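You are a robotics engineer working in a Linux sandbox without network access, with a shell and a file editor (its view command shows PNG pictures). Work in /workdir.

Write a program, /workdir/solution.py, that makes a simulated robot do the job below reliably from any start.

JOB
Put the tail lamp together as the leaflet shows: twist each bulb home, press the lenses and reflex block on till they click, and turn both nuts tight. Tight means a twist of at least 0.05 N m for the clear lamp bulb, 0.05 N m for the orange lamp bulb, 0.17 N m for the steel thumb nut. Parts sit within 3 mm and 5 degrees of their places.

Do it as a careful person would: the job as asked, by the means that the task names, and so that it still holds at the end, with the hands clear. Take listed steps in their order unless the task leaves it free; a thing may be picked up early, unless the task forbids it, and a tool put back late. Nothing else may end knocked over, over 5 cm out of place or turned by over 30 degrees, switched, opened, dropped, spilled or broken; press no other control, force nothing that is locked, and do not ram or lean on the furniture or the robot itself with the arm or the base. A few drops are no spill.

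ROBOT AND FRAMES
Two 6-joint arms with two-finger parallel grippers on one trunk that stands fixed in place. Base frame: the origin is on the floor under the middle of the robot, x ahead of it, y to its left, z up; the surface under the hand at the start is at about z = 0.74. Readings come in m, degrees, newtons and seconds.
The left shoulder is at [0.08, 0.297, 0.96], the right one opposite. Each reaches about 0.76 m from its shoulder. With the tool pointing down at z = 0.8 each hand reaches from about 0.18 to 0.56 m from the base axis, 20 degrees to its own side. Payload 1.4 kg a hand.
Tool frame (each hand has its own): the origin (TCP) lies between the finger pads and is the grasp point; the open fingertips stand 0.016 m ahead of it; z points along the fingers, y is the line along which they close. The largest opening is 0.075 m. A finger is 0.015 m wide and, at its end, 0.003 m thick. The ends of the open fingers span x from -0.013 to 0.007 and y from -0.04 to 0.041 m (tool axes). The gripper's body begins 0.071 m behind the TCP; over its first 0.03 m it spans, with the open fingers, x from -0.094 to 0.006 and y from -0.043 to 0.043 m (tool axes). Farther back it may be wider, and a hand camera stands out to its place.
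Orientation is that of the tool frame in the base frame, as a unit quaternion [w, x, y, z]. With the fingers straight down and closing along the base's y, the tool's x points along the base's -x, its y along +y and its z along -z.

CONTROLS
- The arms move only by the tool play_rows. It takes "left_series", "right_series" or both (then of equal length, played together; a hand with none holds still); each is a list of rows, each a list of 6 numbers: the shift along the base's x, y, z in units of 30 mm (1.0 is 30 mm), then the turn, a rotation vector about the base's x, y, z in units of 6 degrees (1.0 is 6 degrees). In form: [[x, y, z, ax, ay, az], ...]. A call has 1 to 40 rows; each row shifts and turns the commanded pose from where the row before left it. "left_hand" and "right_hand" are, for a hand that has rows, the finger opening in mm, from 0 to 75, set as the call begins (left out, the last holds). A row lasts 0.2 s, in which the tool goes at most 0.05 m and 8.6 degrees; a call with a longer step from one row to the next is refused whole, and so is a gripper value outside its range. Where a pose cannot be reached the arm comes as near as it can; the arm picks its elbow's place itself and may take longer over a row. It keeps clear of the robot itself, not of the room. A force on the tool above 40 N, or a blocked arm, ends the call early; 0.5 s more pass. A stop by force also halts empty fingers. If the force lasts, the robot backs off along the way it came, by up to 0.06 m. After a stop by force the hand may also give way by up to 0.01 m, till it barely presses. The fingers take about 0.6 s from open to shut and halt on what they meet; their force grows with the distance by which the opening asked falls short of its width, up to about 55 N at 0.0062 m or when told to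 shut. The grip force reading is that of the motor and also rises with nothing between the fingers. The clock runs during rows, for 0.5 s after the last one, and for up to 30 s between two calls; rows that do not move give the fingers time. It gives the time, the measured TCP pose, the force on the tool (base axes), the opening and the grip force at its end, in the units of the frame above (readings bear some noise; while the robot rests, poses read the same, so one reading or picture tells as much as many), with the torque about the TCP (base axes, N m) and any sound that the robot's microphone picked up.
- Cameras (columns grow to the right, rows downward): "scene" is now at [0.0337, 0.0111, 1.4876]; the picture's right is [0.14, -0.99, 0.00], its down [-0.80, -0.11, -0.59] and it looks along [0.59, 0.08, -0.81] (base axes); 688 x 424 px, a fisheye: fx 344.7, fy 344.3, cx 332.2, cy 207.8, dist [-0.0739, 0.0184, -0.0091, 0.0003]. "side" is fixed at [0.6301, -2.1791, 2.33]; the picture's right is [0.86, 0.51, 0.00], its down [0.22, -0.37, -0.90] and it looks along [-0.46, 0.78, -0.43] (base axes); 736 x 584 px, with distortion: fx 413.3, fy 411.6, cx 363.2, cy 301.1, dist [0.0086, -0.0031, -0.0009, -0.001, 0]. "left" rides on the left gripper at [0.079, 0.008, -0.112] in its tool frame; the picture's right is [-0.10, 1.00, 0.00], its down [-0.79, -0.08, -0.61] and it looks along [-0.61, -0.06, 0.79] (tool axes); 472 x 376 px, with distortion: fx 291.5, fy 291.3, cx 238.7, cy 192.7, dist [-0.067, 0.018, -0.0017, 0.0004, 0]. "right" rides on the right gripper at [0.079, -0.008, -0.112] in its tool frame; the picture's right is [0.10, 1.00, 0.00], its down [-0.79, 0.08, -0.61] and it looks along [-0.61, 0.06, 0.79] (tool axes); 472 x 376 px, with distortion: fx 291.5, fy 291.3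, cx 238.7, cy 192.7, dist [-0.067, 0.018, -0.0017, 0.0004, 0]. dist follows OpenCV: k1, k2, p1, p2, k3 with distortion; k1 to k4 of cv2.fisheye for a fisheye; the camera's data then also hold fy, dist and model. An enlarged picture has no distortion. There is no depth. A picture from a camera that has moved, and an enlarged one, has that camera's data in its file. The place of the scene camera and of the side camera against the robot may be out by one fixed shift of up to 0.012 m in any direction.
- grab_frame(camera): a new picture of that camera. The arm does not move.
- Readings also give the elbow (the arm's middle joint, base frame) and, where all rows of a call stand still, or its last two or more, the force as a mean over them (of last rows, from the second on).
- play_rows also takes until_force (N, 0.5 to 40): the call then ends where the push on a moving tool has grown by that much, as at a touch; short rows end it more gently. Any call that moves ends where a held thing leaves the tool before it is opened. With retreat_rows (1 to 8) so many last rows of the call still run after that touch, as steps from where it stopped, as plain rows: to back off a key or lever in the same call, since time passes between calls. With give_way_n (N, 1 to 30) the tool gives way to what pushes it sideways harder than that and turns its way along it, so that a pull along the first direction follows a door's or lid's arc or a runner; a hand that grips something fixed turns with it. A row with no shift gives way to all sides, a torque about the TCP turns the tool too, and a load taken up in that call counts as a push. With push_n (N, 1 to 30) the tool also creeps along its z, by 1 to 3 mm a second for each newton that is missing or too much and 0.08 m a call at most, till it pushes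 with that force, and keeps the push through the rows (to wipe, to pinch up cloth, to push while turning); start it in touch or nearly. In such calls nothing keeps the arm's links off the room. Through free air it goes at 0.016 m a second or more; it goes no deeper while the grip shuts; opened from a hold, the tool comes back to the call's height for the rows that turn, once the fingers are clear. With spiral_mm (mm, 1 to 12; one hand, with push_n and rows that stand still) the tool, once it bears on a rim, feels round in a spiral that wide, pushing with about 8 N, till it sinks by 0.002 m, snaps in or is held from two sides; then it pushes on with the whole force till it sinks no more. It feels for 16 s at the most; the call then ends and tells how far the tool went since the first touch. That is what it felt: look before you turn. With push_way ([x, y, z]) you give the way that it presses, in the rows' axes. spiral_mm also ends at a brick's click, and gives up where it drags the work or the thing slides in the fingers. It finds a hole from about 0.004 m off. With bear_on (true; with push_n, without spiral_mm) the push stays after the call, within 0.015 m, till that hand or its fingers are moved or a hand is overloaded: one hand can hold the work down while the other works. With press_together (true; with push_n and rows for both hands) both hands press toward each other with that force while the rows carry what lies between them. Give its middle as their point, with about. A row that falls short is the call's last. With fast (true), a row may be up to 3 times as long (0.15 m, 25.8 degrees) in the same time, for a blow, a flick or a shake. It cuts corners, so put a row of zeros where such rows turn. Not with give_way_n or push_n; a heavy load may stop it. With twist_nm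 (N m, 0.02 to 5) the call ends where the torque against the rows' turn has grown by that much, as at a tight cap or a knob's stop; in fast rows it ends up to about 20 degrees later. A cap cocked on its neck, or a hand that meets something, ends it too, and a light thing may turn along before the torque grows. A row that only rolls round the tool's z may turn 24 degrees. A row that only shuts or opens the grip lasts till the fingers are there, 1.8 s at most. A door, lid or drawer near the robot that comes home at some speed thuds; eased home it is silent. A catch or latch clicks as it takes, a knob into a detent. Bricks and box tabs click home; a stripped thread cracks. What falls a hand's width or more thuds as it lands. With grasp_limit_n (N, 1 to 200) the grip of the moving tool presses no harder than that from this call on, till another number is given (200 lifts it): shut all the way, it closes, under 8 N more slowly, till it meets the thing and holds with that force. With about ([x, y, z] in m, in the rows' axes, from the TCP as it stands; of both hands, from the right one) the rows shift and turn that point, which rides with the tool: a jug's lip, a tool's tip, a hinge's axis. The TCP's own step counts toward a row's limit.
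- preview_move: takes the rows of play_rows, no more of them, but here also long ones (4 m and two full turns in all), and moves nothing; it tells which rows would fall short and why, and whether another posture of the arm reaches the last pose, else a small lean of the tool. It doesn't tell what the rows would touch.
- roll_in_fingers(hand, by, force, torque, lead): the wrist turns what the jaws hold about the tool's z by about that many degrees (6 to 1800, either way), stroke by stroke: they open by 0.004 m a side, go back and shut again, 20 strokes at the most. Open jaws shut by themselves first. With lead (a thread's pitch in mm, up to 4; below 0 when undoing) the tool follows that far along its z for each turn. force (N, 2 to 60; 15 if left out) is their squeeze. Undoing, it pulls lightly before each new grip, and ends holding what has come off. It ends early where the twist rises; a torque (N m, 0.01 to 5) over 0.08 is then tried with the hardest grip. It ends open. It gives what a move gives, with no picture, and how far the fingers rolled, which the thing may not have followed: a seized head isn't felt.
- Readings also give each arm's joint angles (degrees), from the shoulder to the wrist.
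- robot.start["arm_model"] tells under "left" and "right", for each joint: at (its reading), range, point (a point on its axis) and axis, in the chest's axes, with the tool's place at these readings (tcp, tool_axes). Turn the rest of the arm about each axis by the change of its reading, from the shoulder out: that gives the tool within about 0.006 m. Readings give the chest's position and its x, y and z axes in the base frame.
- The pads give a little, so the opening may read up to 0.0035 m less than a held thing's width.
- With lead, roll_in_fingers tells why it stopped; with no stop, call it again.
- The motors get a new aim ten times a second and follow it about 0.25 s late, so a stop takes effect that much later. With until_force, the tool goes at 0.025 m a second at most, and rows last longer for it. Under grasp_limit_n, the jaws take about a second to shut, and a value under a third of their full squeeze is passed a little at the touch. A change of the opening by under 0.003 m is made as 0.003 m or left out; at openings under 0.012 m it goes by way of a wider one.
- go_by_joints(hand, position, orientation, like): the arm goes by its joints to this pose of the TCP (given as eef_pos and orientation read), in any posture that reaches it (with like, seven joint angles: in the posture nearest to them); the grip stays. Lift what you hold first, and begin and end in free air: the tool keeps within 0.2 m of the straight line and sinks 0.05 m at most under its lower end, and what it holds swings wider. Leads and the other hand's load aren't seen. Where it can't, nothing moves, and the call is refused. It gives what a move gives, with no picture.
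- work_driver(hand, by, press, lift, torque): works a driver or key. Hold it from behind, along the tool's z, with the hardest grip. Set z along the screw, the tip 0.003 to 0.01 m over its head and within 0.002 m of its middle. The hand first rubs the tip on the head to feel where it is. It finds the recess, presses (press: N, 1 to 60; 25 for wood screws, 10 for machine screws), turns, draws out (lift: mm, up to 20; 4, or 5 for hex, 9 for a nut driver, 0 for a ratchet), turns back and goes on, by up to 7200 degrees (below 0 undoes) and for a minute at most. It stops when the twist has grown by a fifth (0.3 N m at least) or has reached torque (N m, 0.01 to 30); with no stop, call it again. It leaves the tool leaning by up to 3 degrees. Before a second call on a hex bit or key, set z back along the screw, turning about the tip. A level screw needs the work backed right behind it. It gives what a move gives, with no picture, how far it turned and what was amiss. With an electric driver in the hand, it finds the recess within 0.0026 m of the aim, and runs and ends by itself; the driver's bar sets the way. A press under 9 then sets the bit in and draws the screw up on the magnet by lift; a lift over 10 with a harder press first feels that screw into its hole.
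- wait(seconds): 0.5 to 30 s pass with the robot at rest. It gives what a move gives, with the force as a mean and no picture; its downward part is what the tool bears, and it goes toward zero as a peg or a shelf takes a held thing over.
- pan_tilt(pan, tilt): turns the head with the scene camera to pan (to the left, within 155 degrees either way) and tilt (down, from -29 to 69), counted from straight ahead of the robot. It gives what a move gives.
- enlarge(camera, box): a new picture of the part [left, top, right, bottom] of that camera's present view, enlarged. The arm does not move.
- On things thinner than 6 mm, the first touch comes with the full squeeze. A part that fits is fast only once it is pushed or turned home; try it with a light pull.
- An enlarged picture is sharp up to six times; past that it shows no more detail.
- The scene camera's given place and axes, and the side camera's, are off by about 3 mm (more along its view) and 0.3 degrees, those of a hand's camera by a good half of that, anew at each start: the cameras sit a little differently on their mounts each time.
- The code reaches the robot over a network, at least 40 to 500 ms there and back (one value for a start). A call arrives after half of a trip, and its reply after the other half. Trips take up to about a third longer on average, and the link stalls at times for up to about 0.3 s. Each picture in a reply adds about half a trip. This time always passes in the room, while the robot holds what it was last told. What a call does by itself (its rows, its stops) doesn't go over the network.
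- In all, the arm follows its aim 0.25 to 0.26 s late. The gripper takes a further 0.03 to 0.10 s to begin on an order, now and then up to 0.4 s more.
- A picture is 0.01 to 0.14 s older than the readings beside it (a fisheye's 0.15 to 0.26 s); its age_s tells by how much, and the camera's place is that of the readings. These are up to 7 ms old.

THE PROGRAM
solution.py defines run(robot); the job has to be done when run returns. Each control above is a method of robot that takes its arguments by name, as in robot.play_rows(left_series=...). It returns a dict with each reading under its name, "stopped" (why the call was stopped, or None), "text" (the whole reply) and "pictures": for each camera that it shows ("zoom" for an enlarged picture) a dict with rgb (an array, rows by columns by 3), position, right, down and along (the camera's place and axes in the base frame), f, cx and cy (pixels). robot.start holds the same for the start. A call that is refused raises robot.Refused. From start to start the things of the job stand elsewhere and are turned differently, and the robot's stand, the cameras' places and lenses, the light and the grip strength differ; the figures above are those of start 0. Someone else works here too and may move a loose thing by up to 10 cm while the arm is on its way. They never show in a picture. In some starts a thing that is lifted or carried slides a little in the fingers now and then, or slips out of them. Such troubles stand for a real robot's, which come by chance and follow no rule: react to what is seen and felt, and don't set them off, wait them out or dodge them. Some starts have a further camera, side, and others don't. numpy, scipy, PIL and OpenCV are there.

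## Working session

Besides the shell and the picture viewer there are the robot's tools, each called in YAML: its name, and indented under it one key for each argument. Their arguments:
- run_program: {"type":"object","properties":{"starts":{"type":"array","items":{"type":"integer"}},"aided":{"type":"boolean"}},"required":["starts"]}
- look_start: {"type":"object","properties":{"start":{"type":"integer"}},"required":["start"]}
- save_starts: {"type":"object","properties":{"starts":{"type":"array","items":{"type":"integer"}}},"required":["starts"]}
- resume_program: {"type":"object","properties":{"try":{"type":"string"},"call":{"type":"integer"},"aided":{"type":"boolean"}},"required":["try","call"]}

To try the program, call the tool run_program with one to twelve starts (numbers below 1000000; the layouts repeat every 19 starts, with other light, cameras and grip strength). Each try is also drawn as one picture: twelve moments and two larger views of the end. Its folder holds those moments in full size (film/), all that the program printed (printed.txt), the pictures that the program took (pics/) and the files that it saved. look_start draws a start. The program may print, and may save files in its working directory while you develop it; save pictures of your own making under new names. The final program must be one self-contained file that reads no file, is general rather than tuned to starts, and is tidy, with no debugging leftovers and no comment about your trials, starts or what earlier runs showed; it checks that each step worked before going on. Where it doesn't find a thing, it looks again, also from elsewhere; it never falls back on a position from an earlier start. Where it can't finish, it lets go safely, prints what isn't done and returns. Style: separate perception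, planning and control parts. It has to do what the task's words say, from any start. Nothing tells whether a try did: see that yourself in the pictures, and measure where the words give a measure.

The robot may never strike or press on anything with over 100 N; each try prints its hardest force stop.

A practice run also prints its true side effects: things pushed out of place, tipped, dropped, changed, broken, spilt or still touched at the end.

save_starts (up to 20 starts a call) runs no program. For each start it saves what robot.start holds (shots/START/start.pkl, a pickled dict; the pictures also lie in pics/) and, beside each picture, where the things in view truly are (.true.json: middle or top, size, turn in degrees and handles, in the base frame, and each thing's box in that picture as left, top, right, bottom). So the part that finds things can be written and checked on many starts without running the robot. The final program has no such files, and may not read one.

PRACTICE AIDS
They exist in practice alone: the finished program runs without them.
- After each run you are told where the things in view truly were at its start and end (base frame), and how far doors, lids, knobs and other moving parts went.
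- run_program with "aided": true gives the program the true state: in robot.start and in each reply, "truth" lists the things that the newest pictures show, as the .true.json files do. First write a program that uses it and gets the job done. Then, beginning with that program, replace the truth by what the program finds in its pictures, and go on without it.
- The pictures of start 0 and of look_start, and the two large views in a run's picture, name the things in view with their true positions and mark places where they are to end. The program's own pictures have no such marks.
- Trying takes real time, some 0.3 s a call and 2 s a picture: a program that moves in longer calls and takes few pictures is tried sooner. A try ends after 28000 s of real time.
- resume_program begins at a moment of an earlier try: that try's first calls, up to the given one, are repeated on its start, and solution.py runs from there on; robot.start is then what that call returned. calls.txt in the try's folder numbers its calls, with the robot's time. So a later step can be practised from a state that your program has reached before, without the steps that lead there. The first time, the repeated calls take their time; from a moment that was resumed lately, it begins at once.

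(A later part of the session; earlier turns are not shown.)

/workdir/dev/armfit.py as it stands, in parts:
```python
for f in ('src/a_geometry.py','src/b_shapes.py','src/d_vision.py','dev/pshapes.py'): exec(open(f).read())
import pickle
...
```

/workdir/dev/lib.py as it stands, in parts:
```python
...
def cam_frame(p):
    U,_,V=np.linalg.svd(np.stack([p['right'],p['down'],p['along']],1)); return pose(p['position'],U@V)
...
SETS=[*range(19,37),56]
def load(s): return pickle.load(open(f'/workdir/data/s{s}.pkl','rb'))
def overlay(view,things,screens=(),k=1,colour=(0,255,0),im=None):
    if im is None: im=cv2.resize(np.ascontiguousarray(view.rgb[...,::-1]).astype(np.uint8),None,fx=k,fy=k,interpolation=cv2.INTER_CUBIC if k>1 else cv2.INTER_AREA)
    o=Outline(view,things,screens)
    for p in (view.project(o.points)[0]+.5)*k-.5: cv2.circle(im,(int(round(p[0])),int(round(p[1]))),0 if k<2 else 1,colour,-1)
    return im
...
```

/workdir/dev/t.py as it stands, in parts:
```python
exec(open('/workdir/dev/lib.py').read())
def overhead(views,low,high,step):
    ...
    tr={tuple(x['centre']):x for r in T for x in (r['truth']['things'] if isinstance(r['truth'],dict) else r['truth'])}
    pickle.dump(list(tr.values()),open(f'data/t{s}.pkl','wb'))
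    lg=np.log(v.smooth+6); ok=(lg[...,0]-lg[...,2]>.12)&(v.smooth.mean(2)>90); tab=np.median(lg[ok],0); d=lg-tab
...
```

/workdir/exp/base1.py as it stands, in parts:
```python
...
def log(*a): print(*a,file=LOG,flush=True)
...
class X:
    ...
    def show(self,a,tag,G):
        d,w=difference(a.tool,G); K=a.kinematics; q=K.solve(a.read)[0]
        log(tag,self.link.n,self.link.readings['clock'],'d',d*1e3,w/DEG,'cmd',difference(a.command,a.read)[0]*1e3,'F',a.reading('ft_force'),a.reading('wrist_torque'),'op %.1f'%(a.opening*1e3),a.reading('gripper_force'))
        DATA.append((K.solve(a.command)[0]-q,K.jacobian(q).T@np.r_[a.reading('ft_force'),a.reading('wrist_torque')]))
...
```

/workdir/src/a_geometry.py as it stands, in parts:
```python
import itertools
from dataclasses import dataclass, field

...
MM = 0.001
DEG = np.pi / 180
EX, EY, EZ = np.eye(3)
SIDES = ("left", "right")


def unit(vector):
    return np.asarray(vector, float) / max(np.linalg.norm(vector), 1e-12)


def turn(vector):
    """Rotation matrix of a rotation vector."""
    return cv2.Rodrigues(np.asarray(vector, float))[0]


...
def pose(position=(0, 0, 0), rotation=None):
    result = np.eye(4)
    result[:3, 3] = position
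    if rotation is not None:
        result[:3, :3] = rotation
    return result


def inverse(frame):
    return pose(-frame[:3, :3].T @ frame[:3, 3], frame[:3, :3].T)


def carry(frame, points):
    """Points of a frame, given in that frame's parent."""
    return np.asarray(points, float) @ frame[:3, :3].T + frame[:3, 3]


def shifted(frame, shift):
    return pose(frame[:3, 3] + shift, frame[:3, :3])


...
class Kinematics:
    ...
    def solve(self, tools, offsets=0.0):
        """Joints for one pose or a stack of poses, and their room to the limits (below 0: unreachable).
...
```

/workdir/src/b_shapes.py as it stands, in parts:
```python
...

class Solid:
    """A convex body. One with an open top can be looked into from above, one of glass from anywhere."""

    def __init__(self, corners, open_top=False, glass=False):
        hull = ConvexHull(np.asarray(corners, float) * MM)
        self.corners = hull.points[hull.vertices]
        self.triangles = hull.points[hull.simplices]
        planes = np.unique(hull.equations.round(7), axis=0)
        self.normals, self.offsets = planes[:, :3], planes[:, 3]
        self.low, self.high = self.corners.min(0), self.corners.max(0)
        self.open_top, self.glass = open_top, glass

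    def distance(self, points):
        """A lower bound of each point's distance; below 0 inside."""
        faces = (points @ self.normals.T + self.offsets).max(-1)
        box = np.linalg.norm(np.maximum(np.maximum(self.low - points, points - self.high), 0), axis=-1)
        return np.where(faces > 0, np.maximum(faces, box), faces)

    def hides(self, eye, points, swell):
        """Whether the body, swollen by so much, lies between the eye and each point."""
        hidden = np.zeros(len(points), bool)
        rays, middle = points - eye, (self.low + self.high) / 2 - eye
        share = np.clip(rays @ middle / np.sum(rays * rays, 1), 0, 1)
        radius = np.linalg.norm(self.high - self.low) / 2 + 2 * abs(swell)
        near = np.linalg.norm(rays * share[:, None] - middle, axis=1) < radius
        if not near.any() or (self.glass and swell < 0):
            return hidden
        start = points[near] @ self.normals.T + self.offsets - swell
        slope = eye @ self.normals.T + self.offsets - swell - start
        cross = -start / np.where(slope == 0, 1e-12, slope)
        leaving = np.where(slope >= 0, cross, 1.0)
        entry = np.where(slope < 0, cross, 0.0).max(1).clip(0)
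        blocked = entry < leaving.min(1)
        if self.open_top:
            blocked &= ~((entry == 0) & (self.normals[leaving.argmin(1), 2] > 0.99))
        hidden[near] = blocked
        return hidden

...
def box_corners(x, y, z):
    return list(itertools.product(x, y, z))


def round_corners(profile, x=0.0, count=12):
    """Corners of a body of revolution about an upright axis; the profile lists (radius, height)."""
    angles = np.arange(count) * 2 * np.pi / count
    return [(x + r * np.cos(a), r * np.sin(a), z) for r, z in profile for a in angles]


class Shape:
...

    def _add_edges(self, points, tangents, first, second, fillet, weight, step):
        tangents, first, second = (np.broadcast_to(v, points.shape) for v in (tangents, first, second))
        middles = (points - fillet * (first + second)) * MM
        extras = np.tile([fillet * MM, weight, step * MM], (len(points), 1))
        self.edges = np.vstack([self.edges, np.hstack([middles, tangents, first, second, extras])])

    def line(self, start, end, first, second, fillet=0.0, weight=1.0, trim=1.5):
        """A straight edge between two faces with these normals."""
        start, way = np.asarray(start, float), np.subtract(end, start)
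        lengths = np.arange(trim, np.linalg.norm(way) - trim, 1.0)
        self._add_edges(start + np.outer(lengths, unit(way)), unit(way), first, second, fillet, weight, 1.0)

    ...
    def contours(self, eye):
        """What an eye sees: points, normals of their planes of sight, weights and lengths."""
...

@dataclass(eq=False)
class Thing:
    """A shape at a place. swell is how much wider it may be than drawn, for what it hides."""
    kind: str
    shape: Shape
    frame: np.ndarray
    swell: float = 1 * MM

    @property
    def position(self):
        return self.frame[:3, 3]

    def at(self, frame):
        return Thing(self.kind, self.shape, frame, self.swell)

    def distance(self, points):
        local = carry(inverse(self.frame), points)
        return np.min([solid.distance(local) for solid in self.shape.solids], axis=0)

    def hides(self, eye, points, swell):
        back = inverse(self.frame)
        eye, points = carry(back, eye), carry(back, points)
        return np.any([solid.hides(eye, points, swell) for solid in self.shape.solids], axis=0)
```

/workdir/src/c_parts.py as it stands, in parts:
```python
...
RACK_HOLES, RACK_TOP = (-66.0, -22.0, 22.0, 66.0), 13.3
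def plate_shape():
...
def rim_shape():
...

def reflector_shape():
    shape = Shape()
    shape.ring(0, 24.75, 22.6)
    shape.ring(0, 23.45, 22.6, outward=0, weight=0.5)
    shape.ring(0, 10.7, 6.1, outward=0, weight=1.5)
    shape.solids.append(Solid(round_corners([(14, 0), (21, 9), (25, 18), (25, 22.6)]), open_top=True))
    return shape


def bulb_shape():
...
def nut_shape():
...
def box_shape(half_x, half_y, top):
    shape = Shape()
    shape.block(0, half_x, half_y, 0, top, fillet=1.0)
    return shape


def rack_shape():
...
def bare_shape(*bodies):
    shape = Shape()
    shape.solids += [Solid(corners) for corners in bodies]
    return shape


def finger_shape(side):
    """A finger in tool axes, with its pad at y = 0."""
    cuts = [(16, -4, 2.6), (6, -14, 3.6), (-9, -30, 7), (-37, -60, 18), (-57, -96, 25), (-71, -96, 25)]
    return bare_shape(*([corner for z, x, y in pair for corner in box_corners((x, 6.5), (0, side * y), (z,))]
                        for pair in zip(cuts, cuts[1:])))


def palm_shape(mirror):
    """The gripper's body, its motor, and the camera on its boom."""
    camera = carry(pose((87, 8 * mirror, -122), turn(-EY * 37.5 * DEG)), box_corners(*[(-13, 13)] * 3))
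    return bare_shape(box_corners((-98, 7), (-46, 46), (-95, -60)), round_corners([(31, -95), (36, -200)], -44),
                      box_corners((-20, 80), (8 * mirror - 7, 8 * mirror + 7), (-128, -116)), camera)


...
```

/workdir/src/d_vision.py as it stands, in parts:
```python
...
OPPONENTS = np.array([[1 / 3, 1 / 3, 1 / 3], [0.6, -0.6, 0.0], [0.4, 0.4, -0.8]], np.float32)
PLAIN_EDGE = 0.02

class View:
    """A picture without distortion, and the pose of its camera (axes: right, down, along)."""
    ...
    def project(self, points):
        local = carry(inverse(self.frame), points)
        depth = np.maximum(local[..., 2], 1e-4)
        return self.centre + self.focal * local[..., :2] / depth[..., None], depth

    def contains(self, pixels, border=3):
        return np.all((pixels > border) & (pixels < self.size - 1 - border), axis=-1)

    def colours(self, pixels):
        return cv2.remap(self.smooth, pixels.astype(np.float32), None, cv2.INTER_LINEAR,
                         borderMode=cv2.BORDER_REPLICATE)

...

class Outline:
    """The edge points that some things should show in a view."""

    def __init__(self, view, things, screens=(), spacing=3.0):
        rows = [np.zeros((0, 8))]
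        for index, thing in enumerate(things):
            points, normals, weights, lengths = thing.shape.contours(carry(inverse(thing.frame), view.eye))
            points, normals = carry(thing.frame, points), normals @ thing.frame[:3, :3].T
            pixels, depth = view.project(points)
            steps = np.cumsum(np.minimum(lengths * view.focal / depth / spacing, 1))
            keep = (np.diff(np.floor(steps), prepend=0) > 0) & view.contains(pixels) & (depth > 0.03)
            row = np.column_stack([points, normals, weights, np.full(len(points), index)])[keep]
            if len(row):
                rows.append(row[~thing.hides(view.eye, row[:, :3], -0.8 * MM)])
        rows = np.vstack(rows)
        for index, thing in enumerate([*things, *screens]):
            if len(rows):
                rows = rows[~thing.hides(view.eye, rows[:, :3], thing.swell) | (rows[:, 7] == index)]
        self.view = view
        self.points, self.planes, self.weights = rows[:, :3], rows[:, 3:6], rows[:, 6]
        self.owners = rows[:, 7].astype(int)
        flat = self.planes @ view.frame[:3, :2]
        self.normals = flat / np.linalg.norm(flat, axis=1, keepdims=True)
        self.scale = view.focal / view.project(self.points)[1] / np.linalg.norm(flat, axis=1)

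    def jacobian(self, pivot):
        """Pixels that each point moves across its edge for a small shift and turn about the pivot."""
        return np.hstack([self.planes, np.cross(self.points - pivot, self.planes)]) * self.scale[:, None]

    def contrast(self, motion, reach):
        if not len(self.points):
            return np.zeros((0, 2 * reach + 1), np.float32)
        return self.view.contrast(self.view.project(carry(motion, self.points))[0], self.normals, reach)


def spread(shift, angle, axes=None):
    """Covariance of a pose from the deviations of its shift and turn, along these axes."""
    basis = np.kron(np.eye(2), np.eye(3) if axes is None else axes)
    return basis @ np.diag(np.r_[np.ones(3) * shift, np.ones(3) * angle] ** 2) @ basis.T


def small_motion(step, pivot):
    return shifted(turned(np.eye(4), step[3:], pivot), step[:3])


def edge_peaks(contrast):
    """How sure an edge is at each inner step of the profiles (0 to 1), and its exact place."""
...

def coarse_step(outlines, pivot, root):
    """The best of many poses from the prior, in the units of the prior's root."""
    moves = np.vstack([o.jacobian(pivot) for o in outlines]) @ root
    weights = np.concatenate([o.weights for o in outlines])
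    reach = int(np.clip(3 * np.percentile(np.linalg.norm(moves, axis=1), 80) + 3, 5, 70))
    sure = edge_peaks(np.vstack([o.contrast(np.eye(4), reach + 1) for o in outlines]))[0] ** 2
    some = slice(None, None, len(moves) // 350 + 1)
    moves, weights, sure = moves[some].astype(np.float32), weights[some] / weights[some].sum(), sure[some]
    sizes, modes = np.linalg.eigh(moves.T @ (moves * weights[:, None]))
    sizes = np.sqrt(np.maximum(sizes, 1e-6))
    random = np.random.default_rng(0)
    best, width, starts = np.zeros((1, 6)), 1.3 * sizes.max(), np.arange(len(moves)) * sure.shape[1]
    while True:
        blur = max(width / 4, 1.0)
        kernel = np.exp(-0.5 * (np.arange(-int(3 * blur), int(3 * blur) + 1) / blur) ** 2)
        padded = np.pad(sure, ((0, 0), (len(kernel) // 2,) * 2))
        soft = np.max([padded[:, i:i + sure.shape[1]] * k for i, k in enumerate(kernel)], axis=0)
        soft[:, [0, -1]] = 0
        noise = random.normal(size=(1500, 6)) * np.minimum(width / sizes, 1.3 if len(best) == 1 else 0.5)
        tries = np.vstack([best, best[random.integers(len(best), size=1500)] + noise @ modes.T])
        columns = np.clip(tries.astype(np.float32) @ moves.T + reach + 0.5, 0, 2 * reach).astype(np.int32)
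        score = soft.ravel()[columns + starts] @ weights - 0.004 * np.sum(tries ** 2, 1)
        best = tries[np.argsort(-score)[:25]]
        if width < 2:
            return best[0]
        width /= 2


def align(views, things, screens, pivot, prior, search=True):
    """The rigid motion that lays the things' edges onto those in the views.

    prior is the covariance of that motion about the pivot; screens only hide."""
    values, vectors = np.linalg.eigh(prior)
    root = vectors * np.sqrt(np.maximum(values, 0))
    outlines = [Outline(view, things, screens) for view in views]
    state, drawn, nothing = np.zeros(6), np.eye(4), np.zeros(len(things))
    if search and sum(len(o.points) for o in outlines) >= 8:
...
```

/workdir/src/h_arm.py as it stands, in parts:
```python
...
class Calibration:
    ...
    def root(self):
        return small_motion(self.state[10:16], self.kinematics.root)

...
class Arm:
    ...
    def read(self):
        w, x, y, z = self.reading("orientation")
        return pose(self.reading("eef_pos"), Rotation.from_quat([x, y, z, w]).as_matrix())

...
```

View /workdir/view/a.png

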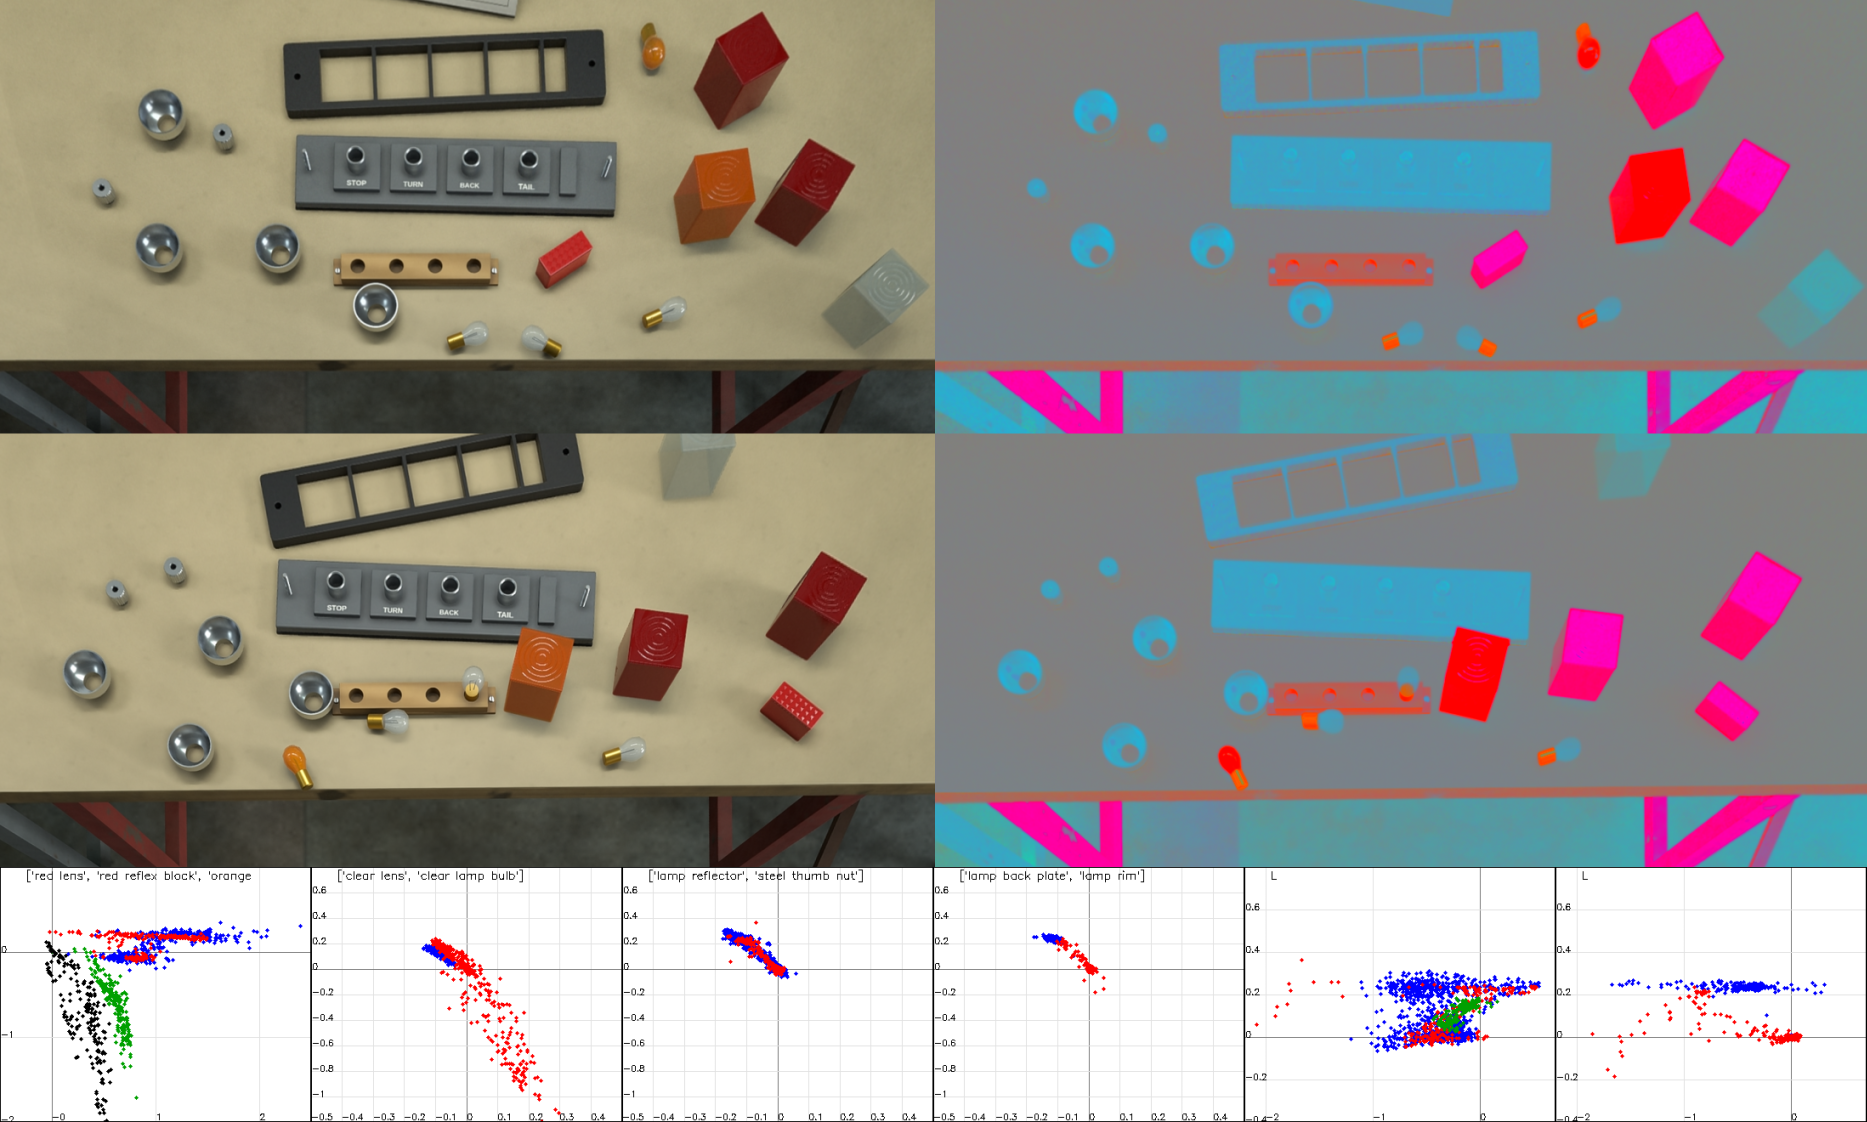

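```bash
cd /workdir && mkdir -p old && cp -r src old/src1 && python3 - <<'E'
import re
s=open('src/d_vision.py').read()
i=s.index('@dataclass\nclass Fit'); j=s.index('def coarse_step')
s=s[:i]+'''class Leeway:
    """How some things may lie otherwise than thought: the covariance of their common motion about a pivot.

    A fit leaves the motion that it found in state, in deviations of that covariance."""

    def __init__(self, things, pivot, covariance):
        values, vectors = np.linalg.eigh(covariance)
        free = values > 1e-12
        self.things, self.pivot = things, np.array(pivot)
        self.root = vectors[:, free] * np.sqrt(values[free])
        self.state = np.zeros(free.sum())

    @property
    def motion(self):
        return small_motion(self.root @ self.state, self.pivot)

    @property
    def surprise(self):
        return np.linalg.norm(self.state)

    def jacobian(self, outline):
        moved = np.array([thing in self.things for thing in outline.things])
        return outline.jacobian(self.pivot) * moved[outline.owners, None]

    def apply(self):
        for thing in self.things:
            thing.frame = self.motion @ thing.frame


def sliding(things, shift, angle):
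    """Leeway of things that stay level."""
    return Leeway(things, things[0].middle, spread([shift, shift, 0], [0, 0, angle]))


@dataclass
class Fit:
    information: np.ndarray     # what the picture tells about the motion of the first leeway
    matched: dict               # for each thing, the weight of the edge points found
    expected: dict              # and of those looked for

    def sought(self, things=None):
        return sum(self.expected.get(thing, 0) for thing in things or self.expected)

    def support(self, things=None):
        return sum(self.matched.get(thing, 0) for thing in things or self.expected) / (self.sought(things) + 2)


'''+s[j:s.index('def align')]+'''def align(view, things, screens, leeways, searches=1):
    """Uses the leeways to lay the things' edges onto those in the view; screens only hide.

    The first few leeways are searched widely, one after the other; the rest only follow near edges."""
    def motions():
        found = [(leeway.things, leeway.motion) for leeway in leeways]
        return [functools.reduce(np.matmul, [motion for moved, motion in found if thing in moved], np.eye(4))
                for thing in things]

    outline = Outline(view, things, screens, motions())
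    for leeway in leeways[:searches]:
        leeway.state = leeway.state + coarse_step(outline, leeway)
        outline = Outline(view, things, screens, motions())
    if len(outline.points) < 8:
        return Fit(np.zeros((6, 6)), {}, {})
    moves = np.hstack([leeway.jacobian(outline) @ leeway.root for leeway in leeways])
    ends = np.cumsum([len(leeway.state) for leeway in leeways])
    rows = np.arange(len(moves))
    for width in (3.0, 2.2, 1.6, 1.2, 0.9, 0.9, 0.9):
        contrast = outline.contrast(8, motions())
        sure, places = edge_peaks(contrast)
        choice = (sure * np.sqrt(contrast[:, 1:-1]) * np.exp(-0.5 * (places / (1.3 * width)) ** 2)).argmax(1)
        sure, offsets = sure[rows, choice], places[rows, choice]
        state, change = np.concatenate([leeway.state for leeway in leeways]), np.zeros(ends[-1])
        for _ in range(3):
            trust = outline.weights * sure * np.exp(-0.5 * ((offsets - moves @ change) / width) ** 2) / EDGE_NOISE ** 2
            change = np.linalg.solve(moves.T @ (moves * trust[:, None]) + np.eye(ends[-1]),
                                     moves.T @ (trust * offsets) - state)
        for leeway, part in zip(leeways, np.split(state + change, ends[:-1])):
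            leeway.state = part

    first, others = (part * np.sqrt(trust)[:, None] for part in (leeways[0].jacobian(outline), moves[:, ends[0]:]))
    shared = others.T @ first
    information = first.T @ first - shared.T @ np.linalg.solve(others.T @ others + np.eye(len(shared)), shared)
    found = outline.weights * np.minimum(sure / 0.4, 1) ** 2 * (np.abs(offsets - moves @ change) < 1.3)
    return Fit(information, *(dict(zip(things, np.bincount(outline.owners, weights, len(things))))
                              for weights in (found, outline.weights)))
'''
s=s.replace('''def coarse_step(outlines, pivot, root):
    """The best of many poses from the prior, in the units of the prior's root."""
    moves = np.vstack([o.jacobian(pivot) for o in outlines]) @ root
    weights = np.concatenate([o.weights for o in outlines])
    reach = int(np.clip(3 * np.percentile(np.linalg.norm(moves, axis=1), 80) + 3, 5, 70))
    sure = edge_peaks(np.vstack([o.contrast(np.eye(4), reach + 1) for o in outlines]))[0] ** 2
    some = slice(None, None, len(moves) // 350 + 1)
    moves, weights, sure = moves[some].astype(np.float32), weights[some] / weights[some].sum(), sure[some]
''','''def coarse_step(outline, leeway):
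    """The best of many motions within a leeway."""
    moves, count = leeway.jacobian(outline) @ leeway.root, len(leeway.state)
    some = np.flatnonzero(moves.any(1))
    if len(some) < 8:
        return np.zeros(count)
    some = some[::len(some) // 300 + 1]
    moves, weights = moves[some].astype(np.float32), outline.weights[some] / outline.weights[some].sum()
    reach = int(np.clip(3 * np.percentile(np.linalg.norm(moves, axis=1), 80) + 3, 5, 70))
    sure = edge_peaks(outline.contrast(reach + 1)[some])[0] ** 2
''').replace('np.zeros((1, 6)), 1.3','np.zeros((1, count)), 1.3').replace('size=(1500, 6)','size=(250 * count, count)').replace('size=1500','size=len(noise)')
i=s.index('class Outline'); j=s.index('def spread')
s=s[:i]+'''class Outline:
    """The edge points that some things, each carried by a motion, should show in a view."""

    def __init__(self, view, things, screens=(), motions=None, spacing=3.0):
        self.view, self.things, self.motions = view, things, motions or [np.eye(4)] * len(things)
        placed = [thing.at(motion @ thing.frame) for thing, motion in zip(things, self.motions)]
        rows = [np.zeros((0, 8))]
        for index, thing in enumerate(placed):
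            if not view.may_show(thing):
                continue
            points, normals, weights, lengths = thing.shape.contours(carry(inverse(thing.frame), view.eye))
            points, normals = carry(thing.frame, points), normals @ thing.frame[:3, :3].T
            pixels, depth = view.project(points)
            steps = np.cumsum(np.minimum(lengths * view.focal / depth / spacing, 1))
            keep = (np.diff(np.floor(steps), prepend=0) > 0) & view.contains(pixels) & (depth > 0.03)
            row = np.column_stack([points, normals, weights, np.full(len(points), index)])[keep]
            rows.append(row[~thing.hides(view.eye, row[:, :3], -0.8 * MM)])
        rows = np.vstack(rows)
        for index, thing in enumerate([*placed, *screens]):
            rows = rows[~thing.hides(view.eye, rows[:, :3], thing.swell, among=rows[:, 7] != index)]
        self.points, self.planes, self.weights = rows[:, :3], rows[:, 3:6], rows[:, 6]
        self.owners = rows[:, 7].astype(int)
        flat = self.planes @ view.frame[:3, :2]
        self.normals = flat / np.linalg.norm(flat, axis=1, keepdims=True)
        self.scale = view.focal / view.project(self.points)[1] / np.linalg.norm(flat, axis=1)

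    def jacobian(self, pivot):
        """Pixels that each point moves across its edge for a small shift and turn about the pivot."""
        return np.hstack([self.planes, np.cross(self.points - pivot, self.planes)]) * self.scale[:, None]

    def contrast(self, reach, motions=None):
        """Edge strength across each point, with the things carried by other motions if these are given."""
        points = self.points
        if motions:
            steps = np.array([new @ inverse(old) for new, old in zip(motions, self.motions)])[self.owners]
            points = np.einsum("nij,nj->ni", steps[:, :3, :3], points) + steps[:, :3, 3]
        return self.view.contrast(self.view.project(points)[0], self.normals, reach)


'''+s[j:]
s=s.replace('PLAIN_EDGE = 0.02','PLAIN_EDGE = 0.02       # the contrast at which an edge is as likely as not\nEDGE_NOISE = 1.5        # pixels, for each point of an edge')
s=s.replace('''    def colours(self''','''    def may_show(self, thing):
        pixel, depth = self.project(thing.middle)
        return depth < thing.shape.radius or self.contains(pixel, -1.5 * self.focal * thing.shape.radius / depth)

    def colours(self''')
open('src/d_vision.py','w').write(s)

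s=open('src/a_geometry.py').read()
s=s.replace('import itertools\nfrom dataclasses import dataclass, field','import functools\nimport itertools\nfrom dataclasses import dataclass, replace')
s=s.replace('SIDES = ("left", "right")','SIDES = ("left", "right")\nTABLE = 0.74\nDOWN = np.diag([-1.0, 1.0, -1.0])       # the tool with its fingers straight down')
open('src/a_geometry.py','w').write(s)

s=open('src/b_shapes.py').read()
s=s[:s.index('@dataclass(eq=False)')]+'''@dataclass(eq=False)
class Thing:
    """A shape at a place."""
    kind: str
    shape: Shape
    frame: np.ndarray
    swell: float = 1 * MM       # how much wider it may be than drawn, for what it hides
    colour: str = "grey"
    doubt: float = 1 * MM       # how far it may be from this place

    @property
    def position(self):
        return self.frame[:3, 3]

    @property
    def middle(self):
        return carry(self.frame, self.shape.middle)

    @property
    def corners(self):
        return carry(self.frame, self.shape.corners)

    def at(self, frame):
        return replace(self, frame=frame)

    def hides(self, eye, points, swell, among=True):
        hidden = among & passes_ball(eye, points, self.middle, self.shape.radius + 2 * abs(swell))
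        if hidden.any():
            back = inverse(self.frame)
            eye, points = carry(back, eye), carry(back, points[hidden])
            hidden[hidden] = np.any([solid.hides(eye, points, swell) for solid in self.shape.solids], axis=0)
        return hidden
'''
s=s.replace('''class Solid:''','''def passes_ball(eye, points, middle, radius):
    """Whether the line of sight to each point touches a ball."""
    rays, middle = points - eye, middle - eye
    lengths, along = np.einsum("ij,ij->i", rays, rays), rays @ middle
    share = np.minimum(np.maximum(along / lengths, 0), 1)
    return share * (share * lengths - 2 * along) + middle @ middle < radius ** 2


class Solid:''')
s=s.replace('''        hidden = np.zeros(len(points), bool)
        rays, middle = points - eye, (self.low + self.high) / 2 - eye
        share = np.clip(rays @ middle / np.sum(rays * rays, 1), 0, 1)
        radius = np.linalg.norm(self.high - self.low) / 2 + 2 * abs(swell)
        near = np.linalg.norm(rays * share[:, None] - middle, axis=1) < radius
''','''        hidden = np.zeros(len(points), bool)
        near = passes_ball(eye, points, self.middle, self.radius + 2 * abs(swell))
''')
s=s.replace('''        self.low, self.high = self.corners.min(0), self.corners.max(0)
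''','''        self.middle = (self.corners.min(0) + self.corners.max(0)) / 2
        self.radius = np.linalg.norm(self.corners - self.middle, axis=1).max()
''')
i=s.index('    def distance(self, points):'); j=s.index('    def hides(self, eye, points, swell):')
s=s[:i]+s[j:]
s=s.replace('''    def _add_edges''','''    @functools.cached_property
    def corners(self):
        return np.vstack([solid.corners for solid in self.solids])

    @functools.cached_property
    def middle(self):
        return (self.corners.min(0) + self.corners.max(0)) / 2

    @functools.cached_property
    def radius(self):
        return np.linalg.norm(self.corners - self.middle, axis=1).max()

    def _add_edges''',1)
open('src/b_shapes.py','w').write(s)

s=open('src/c_parts.py').read()
s=s[:s.index('def palm_shape')]+'''def open_fingers_shape():
    """The outline of the wide open fingers, as their own camera sees it."""
    shape = bare_shape(box_corners((-45, -44), (-60, 60), (-37, -36)))
    cuts = [(14, -5.6, 3.1), (8, -11.1, 4.2), (0, -17.7, 5.6), (-10, -23.7, 7.3), (-22, -31.5, 12.1), (-37, -42.1, 18.5)]
    for side, pair in itertools.product((-1, 1), zip(cuts, cuts[1:])):
        shape.line(*[(x, side * 37.5, z) for z, x, _ in pair], -side * EY, EZ, trim=0.5)
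        shape.line(*[(6.5, side * (37.5 + y), z) for z, _, y in pair], EX, EZ, trim=0.5)
    return shape


def palm_shape():
    return bare_shape(box_corners((-98, 7), (-46, 46), (-95, -60)), round_corners([(31, -95), (36, -200)], -44))


def boom_shape(mirror):
    """The hand's camera on its boom."""
    camera = carry(pose((87, 8 * mirror, -122), turn(-EY * 37.5 * DEG)), box_corners(*[(-12, 12)] * 3))
    return bare_shape(box_corners((-20, 80), (8 * mirror - 7, 8 * mirror + 7), (-128, -116)), camera)


SHAPES = {"plate": plate_shape(), "rim": rim_shape(), "rack": rack_shape(), "reflector": reflector_shape(),
          "bulb": bulb_shape(), "nut": nut_shape(), "lens": box_shape(28.8, 28.8, 57.7),
          "block": box_shape(11.8, 28.8, 26.0)}
FINGERS = {side: finger_shape(side) for side in (-1, 1)}
OPEN_FINGERS = open_fingers_shape()
PALM = palm_shape()
BOOMS = {mirror: boom_shape(mirror) for mirror in (-1, 1)}
LINK = bare_shape(box_corners((-45, 45), (-45, 45), (-45, 305)))
WRIST = bare_shape(box_corners((-75, 45), (-50, 50), (-40, 115)))


def resting(shape, rotation, place=(0, 0)):
    """The pose of a shape so turned that lies on the table with its middle over a place."""
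    middle, lowest = rotation @ shape.middle, (shape.corners @ rotation[2]).min()
    return pose((place[0] - middle[0], place[1] - middle[1], TABLE - lowest), rotation)
'''
open('src/c_parts.py','w').write(s)
E
cat > src/e_survey.py <<'E'
# =============================================================================
# Perception: finding things on the table
# =============================================================================

# Kind and colour of all there is to find, the plainest first.
INVENTORY = ([("plate", "grey"), ("rim", "grey"), ("lens", "red"), ("lens", "red"), ("lens", "orange"),
              ("block", "red"), ("lens", "clear")] + [("reflector", "grey")] * 4
             + [("rack", "wood"), ("bulb", "orange")] + [("bulb", "clear")] * 3 + [("nut", "grey")] * 2)

# How each kind can lie: its tilt about its y axis, and the headings to try, in degrees.
LIES = {"plate": [(0, range(0, 360, 3))], "rim": [(0, range(0, 360, 3))], "rack": [(0, range(0, 180, 4))],
        "lens": [(0, range(0, 90, 6))], "block": [(0, range(0, 180, 8))],
        "reflector": [(0, [0])], "bulb": [(80, range(0, 360, 12))], "nut": [(0, [0])]}


def ramp(values, low, high):
    return np.clip((values - low) / (high - low), 0, 1)


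def disc(radius):
    return cv2.getStructuringElement(cv2.MORPH_ELLIPSE, (2 * int(radius) + 1,) * 2)


class Chart(View):
    """Pictures from one eye, joined into a view straight down on which a pixel is a millimetre of table."""

    DIRECTIONS = 8

    def __init__(self, views, low, high):
        eye, axes = views[0].eye, np.array([-EY, -EX, -EZ]).T
        size = tuple(np.round(np.subtract(high, low) / MM).astype(int)[::-1])
        focal, centre = (eye[2] - TABLE) / MM, ((high - eye[:2]) / MM)[::-1]
        total = np.zeros((*size[::-1], 4), np.float32)
        for view in views:
            to_chart, to_view = (np.array([[f, 0, c[0]], [0, f, c[1]], [0, 0, 1]])
                                 for f, c in ((focal, centre), (view.focal, view.centre)))
            weight = np.outer(*(ramp(np.minimum(np.arange(n), np.arange(n)[::-1]), 0, 40) for n in view.size[::-1]))
            weight = weight * (view.focal / focal) ** 4
            total += cv2.warpPerspective(np.dstack([view.rgb * weight[..., None], weight]).astype(np.float32),
                                         to_chart @ axes.T @ view.frame[:3, :3] @ np.linalg.inv(to_view), size)
        super().__init__({"rgb": total[..., :3] / (total[..., 3:] + 1e-12), "f": focal, "cx": centre[0],
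                          "cy": centre[1]}, pose(eye, axes))
        self.tints = self._tints()

    def _tints(self):
        """How well each pixel has each colour, judged against the table's own."""
        logs = np.log(cv2.GaussianBlur(self.rgb, (0, 0), 1.2) + 6)
        red, blue, light = logs[..., 0] - logs[..., 1], logs[..., 2] - logs[..., 1], logs[..., 1]
        tan = ((red - blue > 0.12) & (red > -0.06) & (red < 0.25) & (light > np.log(80)))[::5, ::5]
        red, blue, light = (layer - (np.median(layer[::5, ::5][tan]) if tan.any() else 0)
                            for layer in (red, blue, light))
        grey = ramp(blue - red, 0.05, 0.14) * (red < 0.03) * (light > -2.6)
        return {"table": (np.abs(red) < 0.05) & (np.abs(blue) < 0.07) & (light > -0.9), "grey": grey,
                "clear": grey * ramp(light, -0.8, -0.5),
                "red": ramp(red, 0.2, 0.4) * (blue > -0.22 * red),
                "orange": ramp(red, 0.2, 0.33) * (blue < -0.22 * red),
                "brass": ramp(-blue, 0.15, 0.4) * ramp(red + 0.3 * blue, 0.1, 0.0) * ramp(red, 0.4, 0.3),
                "wood": ramp(red - blue, 0.08, 0.18) * ramp(red - blue, 0.9, 0.6) * (blue < -0.03)}

    def on_table(self, pixels, height=0.0):
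        """The places at some height over the table that these pixels show."""
        scale = (self.eye[2] - TABLE - height) / self.focal
        return self.eye[:2] + (self.centre - pixels)[..., ::-1] * scale

    def silhouette(self, things):
        mask = np.zeros(self.size[::-1], np.uint8)
        for thing in things:
            for solid in thing.shape.solids:
                pixels = self.project(carry(thing.frame, solid.corners))[0]
                cv2.fillConvexPoly(mask, cv2.convexHull(pixels.clip(-9999, 9999).round().astype(np.int32)), 1)
        return mask

    def table_outline(self):
        """Corners of the table top, as pixels."""
        bare = cv2.morphologyEx(self.tints["table"].astype(np.uint8), cv2.MORPH_OPEN, disc(4))
        outlines = cv2.findContours(bare, cv2.RETR_EXTERNAL, cv2.CHAIN_APPROX_SIMPLE)[0]
        return cv2.convexHull(max(outlines, key=cv2.contourArea))[:, 0]

    def strange_outlines(self, table, things):
        """Outlines, as pixels, of whatever large things stand on the table beside the known ones."""
        mask = cv2.fillConvexPoly(np.zeros(self.size[::-1], np.uint8), table, 1)
        mask[self.tints["table"] | (cv2.dilate(self.silhouette(things), disc(6)) > 0)] = 0
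        mask = cv2.morphologyEx(mask, cv2.MORPH_OPEN, disc(8))
        outlines = cv2.findContours(mask, cv2.RETR_EXTERNAL, cv2.CHAIN_APPROX_SIMPLE)[0]
        return [outline[:, 0] for outline in outlines if cv2.contourArea(outline) > 12000]

    @functools.cached_property
    def edges(self):
        """For each direction of the normal, how sure an edge is at or next to each pixel."""
        mixed = self.smooth @ OPPONENTS.T
        level = cv2.blur(mixed[..., 0], (15, 15)) + 30
        across, down = (cv2.Sobel(mixed, cv2.CV_32F, *order, scale=1 / 8) for order in ((1, 0), (0, 1)))
        xx, xy, yy = (np.einsum("ijk,ijk->ij", a, b) for a, b in ((across, across), (across, down), (down, down)))
        strength = np.hypot(xx - yy, 2 * xy) + 1e-9
        sure = strength / (strength + (1.5 * PLAIN_EDGE * level) ** 2)
        angles = np.arange(self.DIRECTIONS, dtype=np.float32) * 2 * np.pi / self.DIRECTIONS
        layers = (sure * ramp(((xx - yy) * np.cos(a) + 2 * xy * np.sin(a)) / strength, 0.4, 0.85) for a in angles)
        return [cv2.GaussianBlur(cv2.dilate(layer, disc(1)), (0, 0), 1.0) for layer in layers]


class Finder:
    """Looks for things in a chart, on the table and outside of what the known things cover."""

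    BORDER = 300

    def __init__(self, chart, table, known):
        self.chart, self.known = chart, list(known)
        area = cv2.fillConvexPoly(np.zeros(chart.size[::-1], np.uint8), table.astype(np.int32), 1)
        self.area = cv2.dilate(area, disc(12))
        self.edges = [np.pad(layer, self.BORDER) for layer in chart.edges]

    def find(self, kind, colour):
        """The likeliest such thing and how sure it is (0 to 1), or None."""
        covered = cv2.dilate(self.chart.silhouette(self.known), disc(2)) > 0
        thing = Thing(kind, SHAPES[kind], np.eye(4), colour=colour)
        racked = [other.frame @ pose((x * MM, 0, RACK_FLOOR * MM)) for other in self.known
                  if other.kind == "rack" and kind == "bulb" for x in RACK_HOLES]
        racked = [frame for frame in racked if all(np.linalg.norm(other.position - frame[:3, 3]) > 8 * MM
                                                   for other in self.known)]
        tints = {name: np.pad(self.chart.tints[name] * ~covered, self.BORDER) for name in {colour, "brass"}}
        guesses = [self._match(thing.at(frame), tints, reach)
                   for frame, reach in self._proposals(thing, self.chart.tints[colour] * (self.area & ~covered))]
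        frames = [frame for _, frame in sorted(guesses, key=lambda guess: -guess[0])[:5]] + racked
        return max((self._confirm(thing.at(frame)) for frame in frames), key=lambda found: found[1], default=None)

    def _proposals(self, thing, tint):
        """Poses near the blobs of the right colour and size, and how many pixels to search around each."""
        small = cv2.resize(tint.astype(np.float32), None, fx=0.25, fy=0.25, interpolation=cv2.INTER_AREA)
        length, width = np.ptp(thing.shape.corners, axis=0)[:2] / MM / 4
        for tilt, headings in LIES[thing.kind]:
            turns = [turn(EZ * angle * DEG) @ turn(EY * tilt * DEG) for angle in headings]
            height = carry(resting(thing.shape, turns[0]), thing.shape.middle)[2] - TABLE
            if length > 3 * width:
                peaks = [(*self._peaks(small, self._stencil(thing.shape, rotation), 1)[0], rotation)
                         for rotation in turns]
                peaks = sorted(peaks, key=lambda peak: -peak[0])[:10]
            else:
                stencil = np.pad(disc(np.sqrt(length * width) / 2), 4)
                peaks = [(*peak, rotation) for peak in self._peaks(small, stencil, 5) for rotation in turns]
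            for score, pixel, rotation in peaks:
                if score > 0.12:
                    yield resting(thing.shape, rotation, self.chart.on_table(pixel * 4 + 1.5, height)), 22

    @staticmethod
    def _stencil(shape, rotation):
        half = int(shape.radius / MM / 4) + 4
        stencil = np.zeros((2 * half + 1,) * 2, np.uint8)
        for solid in shape.solids:
            pixels = half - ((solid.corners - shape.middle) @ rotation.T)[:, 1::-1] / MM / 4
            cv2.fillConvexPoly(stencil, cv2.convexHull(pixels.round().astype(np.int32)), 1)
        return stencil

    @staticmethod
    def _peaks(tint, stencil, count):
        """Where a colour best fills a stencil and leaves its surroundings free."""
        around = cv2.dilate(stencil, disc(4)) - cv2.dilate(stencil, disc(1))
        scores = cv2.filter2D(tint, -1, stencil / stencil.sum() - 0.8 * around / around.sum(),
                              borderType=cv2.BORDER_CONSTANT)
        peaks = []
        for _ in range(count):
            _, score, _, pixel = cv2.minMaxLoc(scores)
            peaks.append((score, np.array(pixel)))
            cv2.circle(scores, pixel, len(stencil) // 2 - 1, -1, -1)
        return peaks

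    def _colour_spots(self, thing):
        """Pixels within a thing's picture, by the colour that they should have."""
        spots = {}
        for index, solid in enumerate(thing.shape.solids):
            corners = solid.corners[::len(solid.corners) // 12 + 1]
            points = np.vstack([solid.middle + share * (corners - solid.middle) for share in (0.4, 0.8)])
            name = "brass" if (thing.kind, index) == ("bulb", 0) else thing.colour
            spots.setdefault(name, []).extend(self.chart.project(carry(thing.frame, points))[0])
        return spots

    def _gather(self, layers, pixels, weights, reach):
        """The weighted mean of these layers at these pixels, for each common shift within reach."""
        total = np.zeros((2 * reach + 1,) * 2, np.float32)
        corners = (np.round(pixels).astype(int) + self.BORDER - reach).clip(0, self.chart.size + self.BORDER)
        for layer, (u, v), weight in zip(layers, corners.tolist(), weights):
            total += layer[v:v + 2 * reach + 1, u:u + 2 * reach + 1] * weight
        return total / max(sum(weights), 1)

    def _match(self, thing, tints, reach):
        """The best score of a thing shifted within reach, and its pose there."""
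        outline = Outline(self.chart, [thing], spacing=max(thing.shape.radius / MM / 12, 4))
        ways = np.round(np.arctan2(*outline.normals.T[::-1]) / np.pi * Chart.DIRECTIONS).astype(int)
        score = self._gather([self.edges[way % Chart.DIRECTIONS] for way in ways],
                             self.chart.project(outline.points)[0], outline.weights.tolist(), reach)
        score += 0.4 * np.mean([self._gather(itertools.repeat(tints[name]), pixels, [1] * len(pixels), reach)
                                for name, pixels in self._colour_spots(thing).items()], axis=0)
        _, best, _, step = cv2.minMaxLoc(score)
        place = self.chart.on_table(self.chart.project(thing.middle)[0] + step - reach, thing.middle[2] - TABLE)
        return best, shifted(thing.frame, np.r_[place - thing.middle[:2], 0])

    def _confirm(self, thing):
        """Fits a thing closely; its height is left free for the fit, as the eye's own is not exact."""
        ray = unit(thing.middle - self.chart.eye)
        nearer = Leeway([thing], thing.middle, np.outer(np.r_[ray, 0, 0, 0], np.r_[ray, 0, 0, 0]) * (10 * MM) ** 2)
        slide = sliding([thing], 2 * MM, 4 * MM / thing.shape.radius)
        fit = align(self.chart, [thing], self.known, [slide, nearer])
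        slide.apply()
        return thing, fit.support() * min(self.colour_share(thing) / 0.45, 1)

    def colour_share(self, thing):
        """How much of a thing's picture has the right colour and belongs to no like-coloured known thing."""
        taken = self.chart.silhouette([other for other in self.known if other is not thing
                                       and (other.kind != "rack" or thing.kind != "bulb")])
        shares = []
        for name, pixels in self._colour_spots(thing).items():
            u, v = np.clip(np.round(pixels).astype(int), 0, self.chart.size - 1).T
            shares.append(np.mean(self.chart.tints[name][v, u] * (1 - taken[v, u])))
        return min(shares)
E
sed -i 's/^RACK_HOLES, RACK_TOP = .*/RACK_HOLES, RACK_FLOOR, RACK_TOP = (-66.0, -22.0, 22.0, 66.0), 4.0, 13.3/' src/c_parts.py
cat > dev/survey_test.py <<'E'
exec(open('/workdir/dev/lib.py').read())
ims=[]
for s in [int(a) for a in sys.argv[1:]] or SETS:
    D=load(s); T=[r for r in D['R'] if r['tag']=='tile']; F=cam_frame(D['R'][0]['pic']); tr=pickle.load(open(f'data/t{s}.pkl','rb')); t0=time.time()
    c=Chart([View(r['pic'],F) for r in T],(.12,-.85),(1.0,.7)); table=c.table_outline(); f=Finder(c,table,[]); out=[]; E=[]
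    for k,col in INVENTORY:
        r=f.find(k,col)
        if r is None or r[1]<.5: out.append('MISS-%s(%.2f)'%(k,r[1] if r else 0)); continue
        t,sc=r; f.known.append(t)
        cand=[x for x in tr if x['name'].endswith(k) and (k not in('lens','bulb') or x['name'].startswith(col))]
        e=min((t.middle[:2]-x['centre'][:2] for x in cand),key=np.linalg.norm) if cand else np.zeros(2)
        out.append('%s%d%s'%(k[:2],sc*100,'?' if np.linalg.norm(e)>.03 else ''))
        if cand and np.linalg.norm(e)<.03: E.append(e)
    dt=time.time()-t0
    extra=[(k,f.find(k,col)) for k,col in sorted(set(INVENTORY)) if k not in('plate','rim','rack')]
    print(s,'%.1fs'%dt,*out,np.mean(E,0)*1e3,np.std(E,0)*1e3,'false',[(k,round(float(r[1]),2)) for k,r in extra if r and r[1]>.4])
    so=c.strange_outlines(table,f.known)
    pickle.dump(dict(things=[(t.kind,t.colour,shifted(t.frame,np.r_[-np.mean(E,0),0])) for t in f.known],table=c.on_table(table)-np.mean(E,0),walls=[c.on_table(o)-np.mean(E,0) for o in so]),open(f'data/w{s%19}.pkl','wb'))
    im=overlay(c,f.known); cv2.polylines(im,[table]+so,True,(255,0,0),2); ims.append(im)
cv2.imwrite('view/a.png',ims[-1])
E
python3 dev/survey_test.py 19 29 35
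```

```text
19 3.6s pl95 ri96 le94 le94 le85 bl95 le95 re98 re98 re90 re84 ra96 bu85 bu89 bu93 bu85 nu89 nu82? [8.2 5.5] [2.1 2. ] false [('block', 0.41), ('lens', 0.45), ('nut', 0.8), ('reflector', 0.66)]
29 3.6s pl98 ri99 le96 le95 le92 bl88 le85 re98 re95 re94 MISS-reflector(0.47) ra91 bu92 bu88 bu86 bu75 nu91? nu90 [ 6.3 -0.7] [1.6 1.5] false [('block', 0.67), ('lens', 0.55), ('lens', 0.55), ('reflector', 0.47)]
35 3.3s pl95 ri96 le96 le94 le95 bl95 le58? re98 re98 re94 re92 ra92 bu93 bu88 bu85 bu83 nu89 nu87? [5.1 3.6] [2.7 2.3] false [('block', 0.42), ('lens', 0.58), ('reflector', 0.43)]
```

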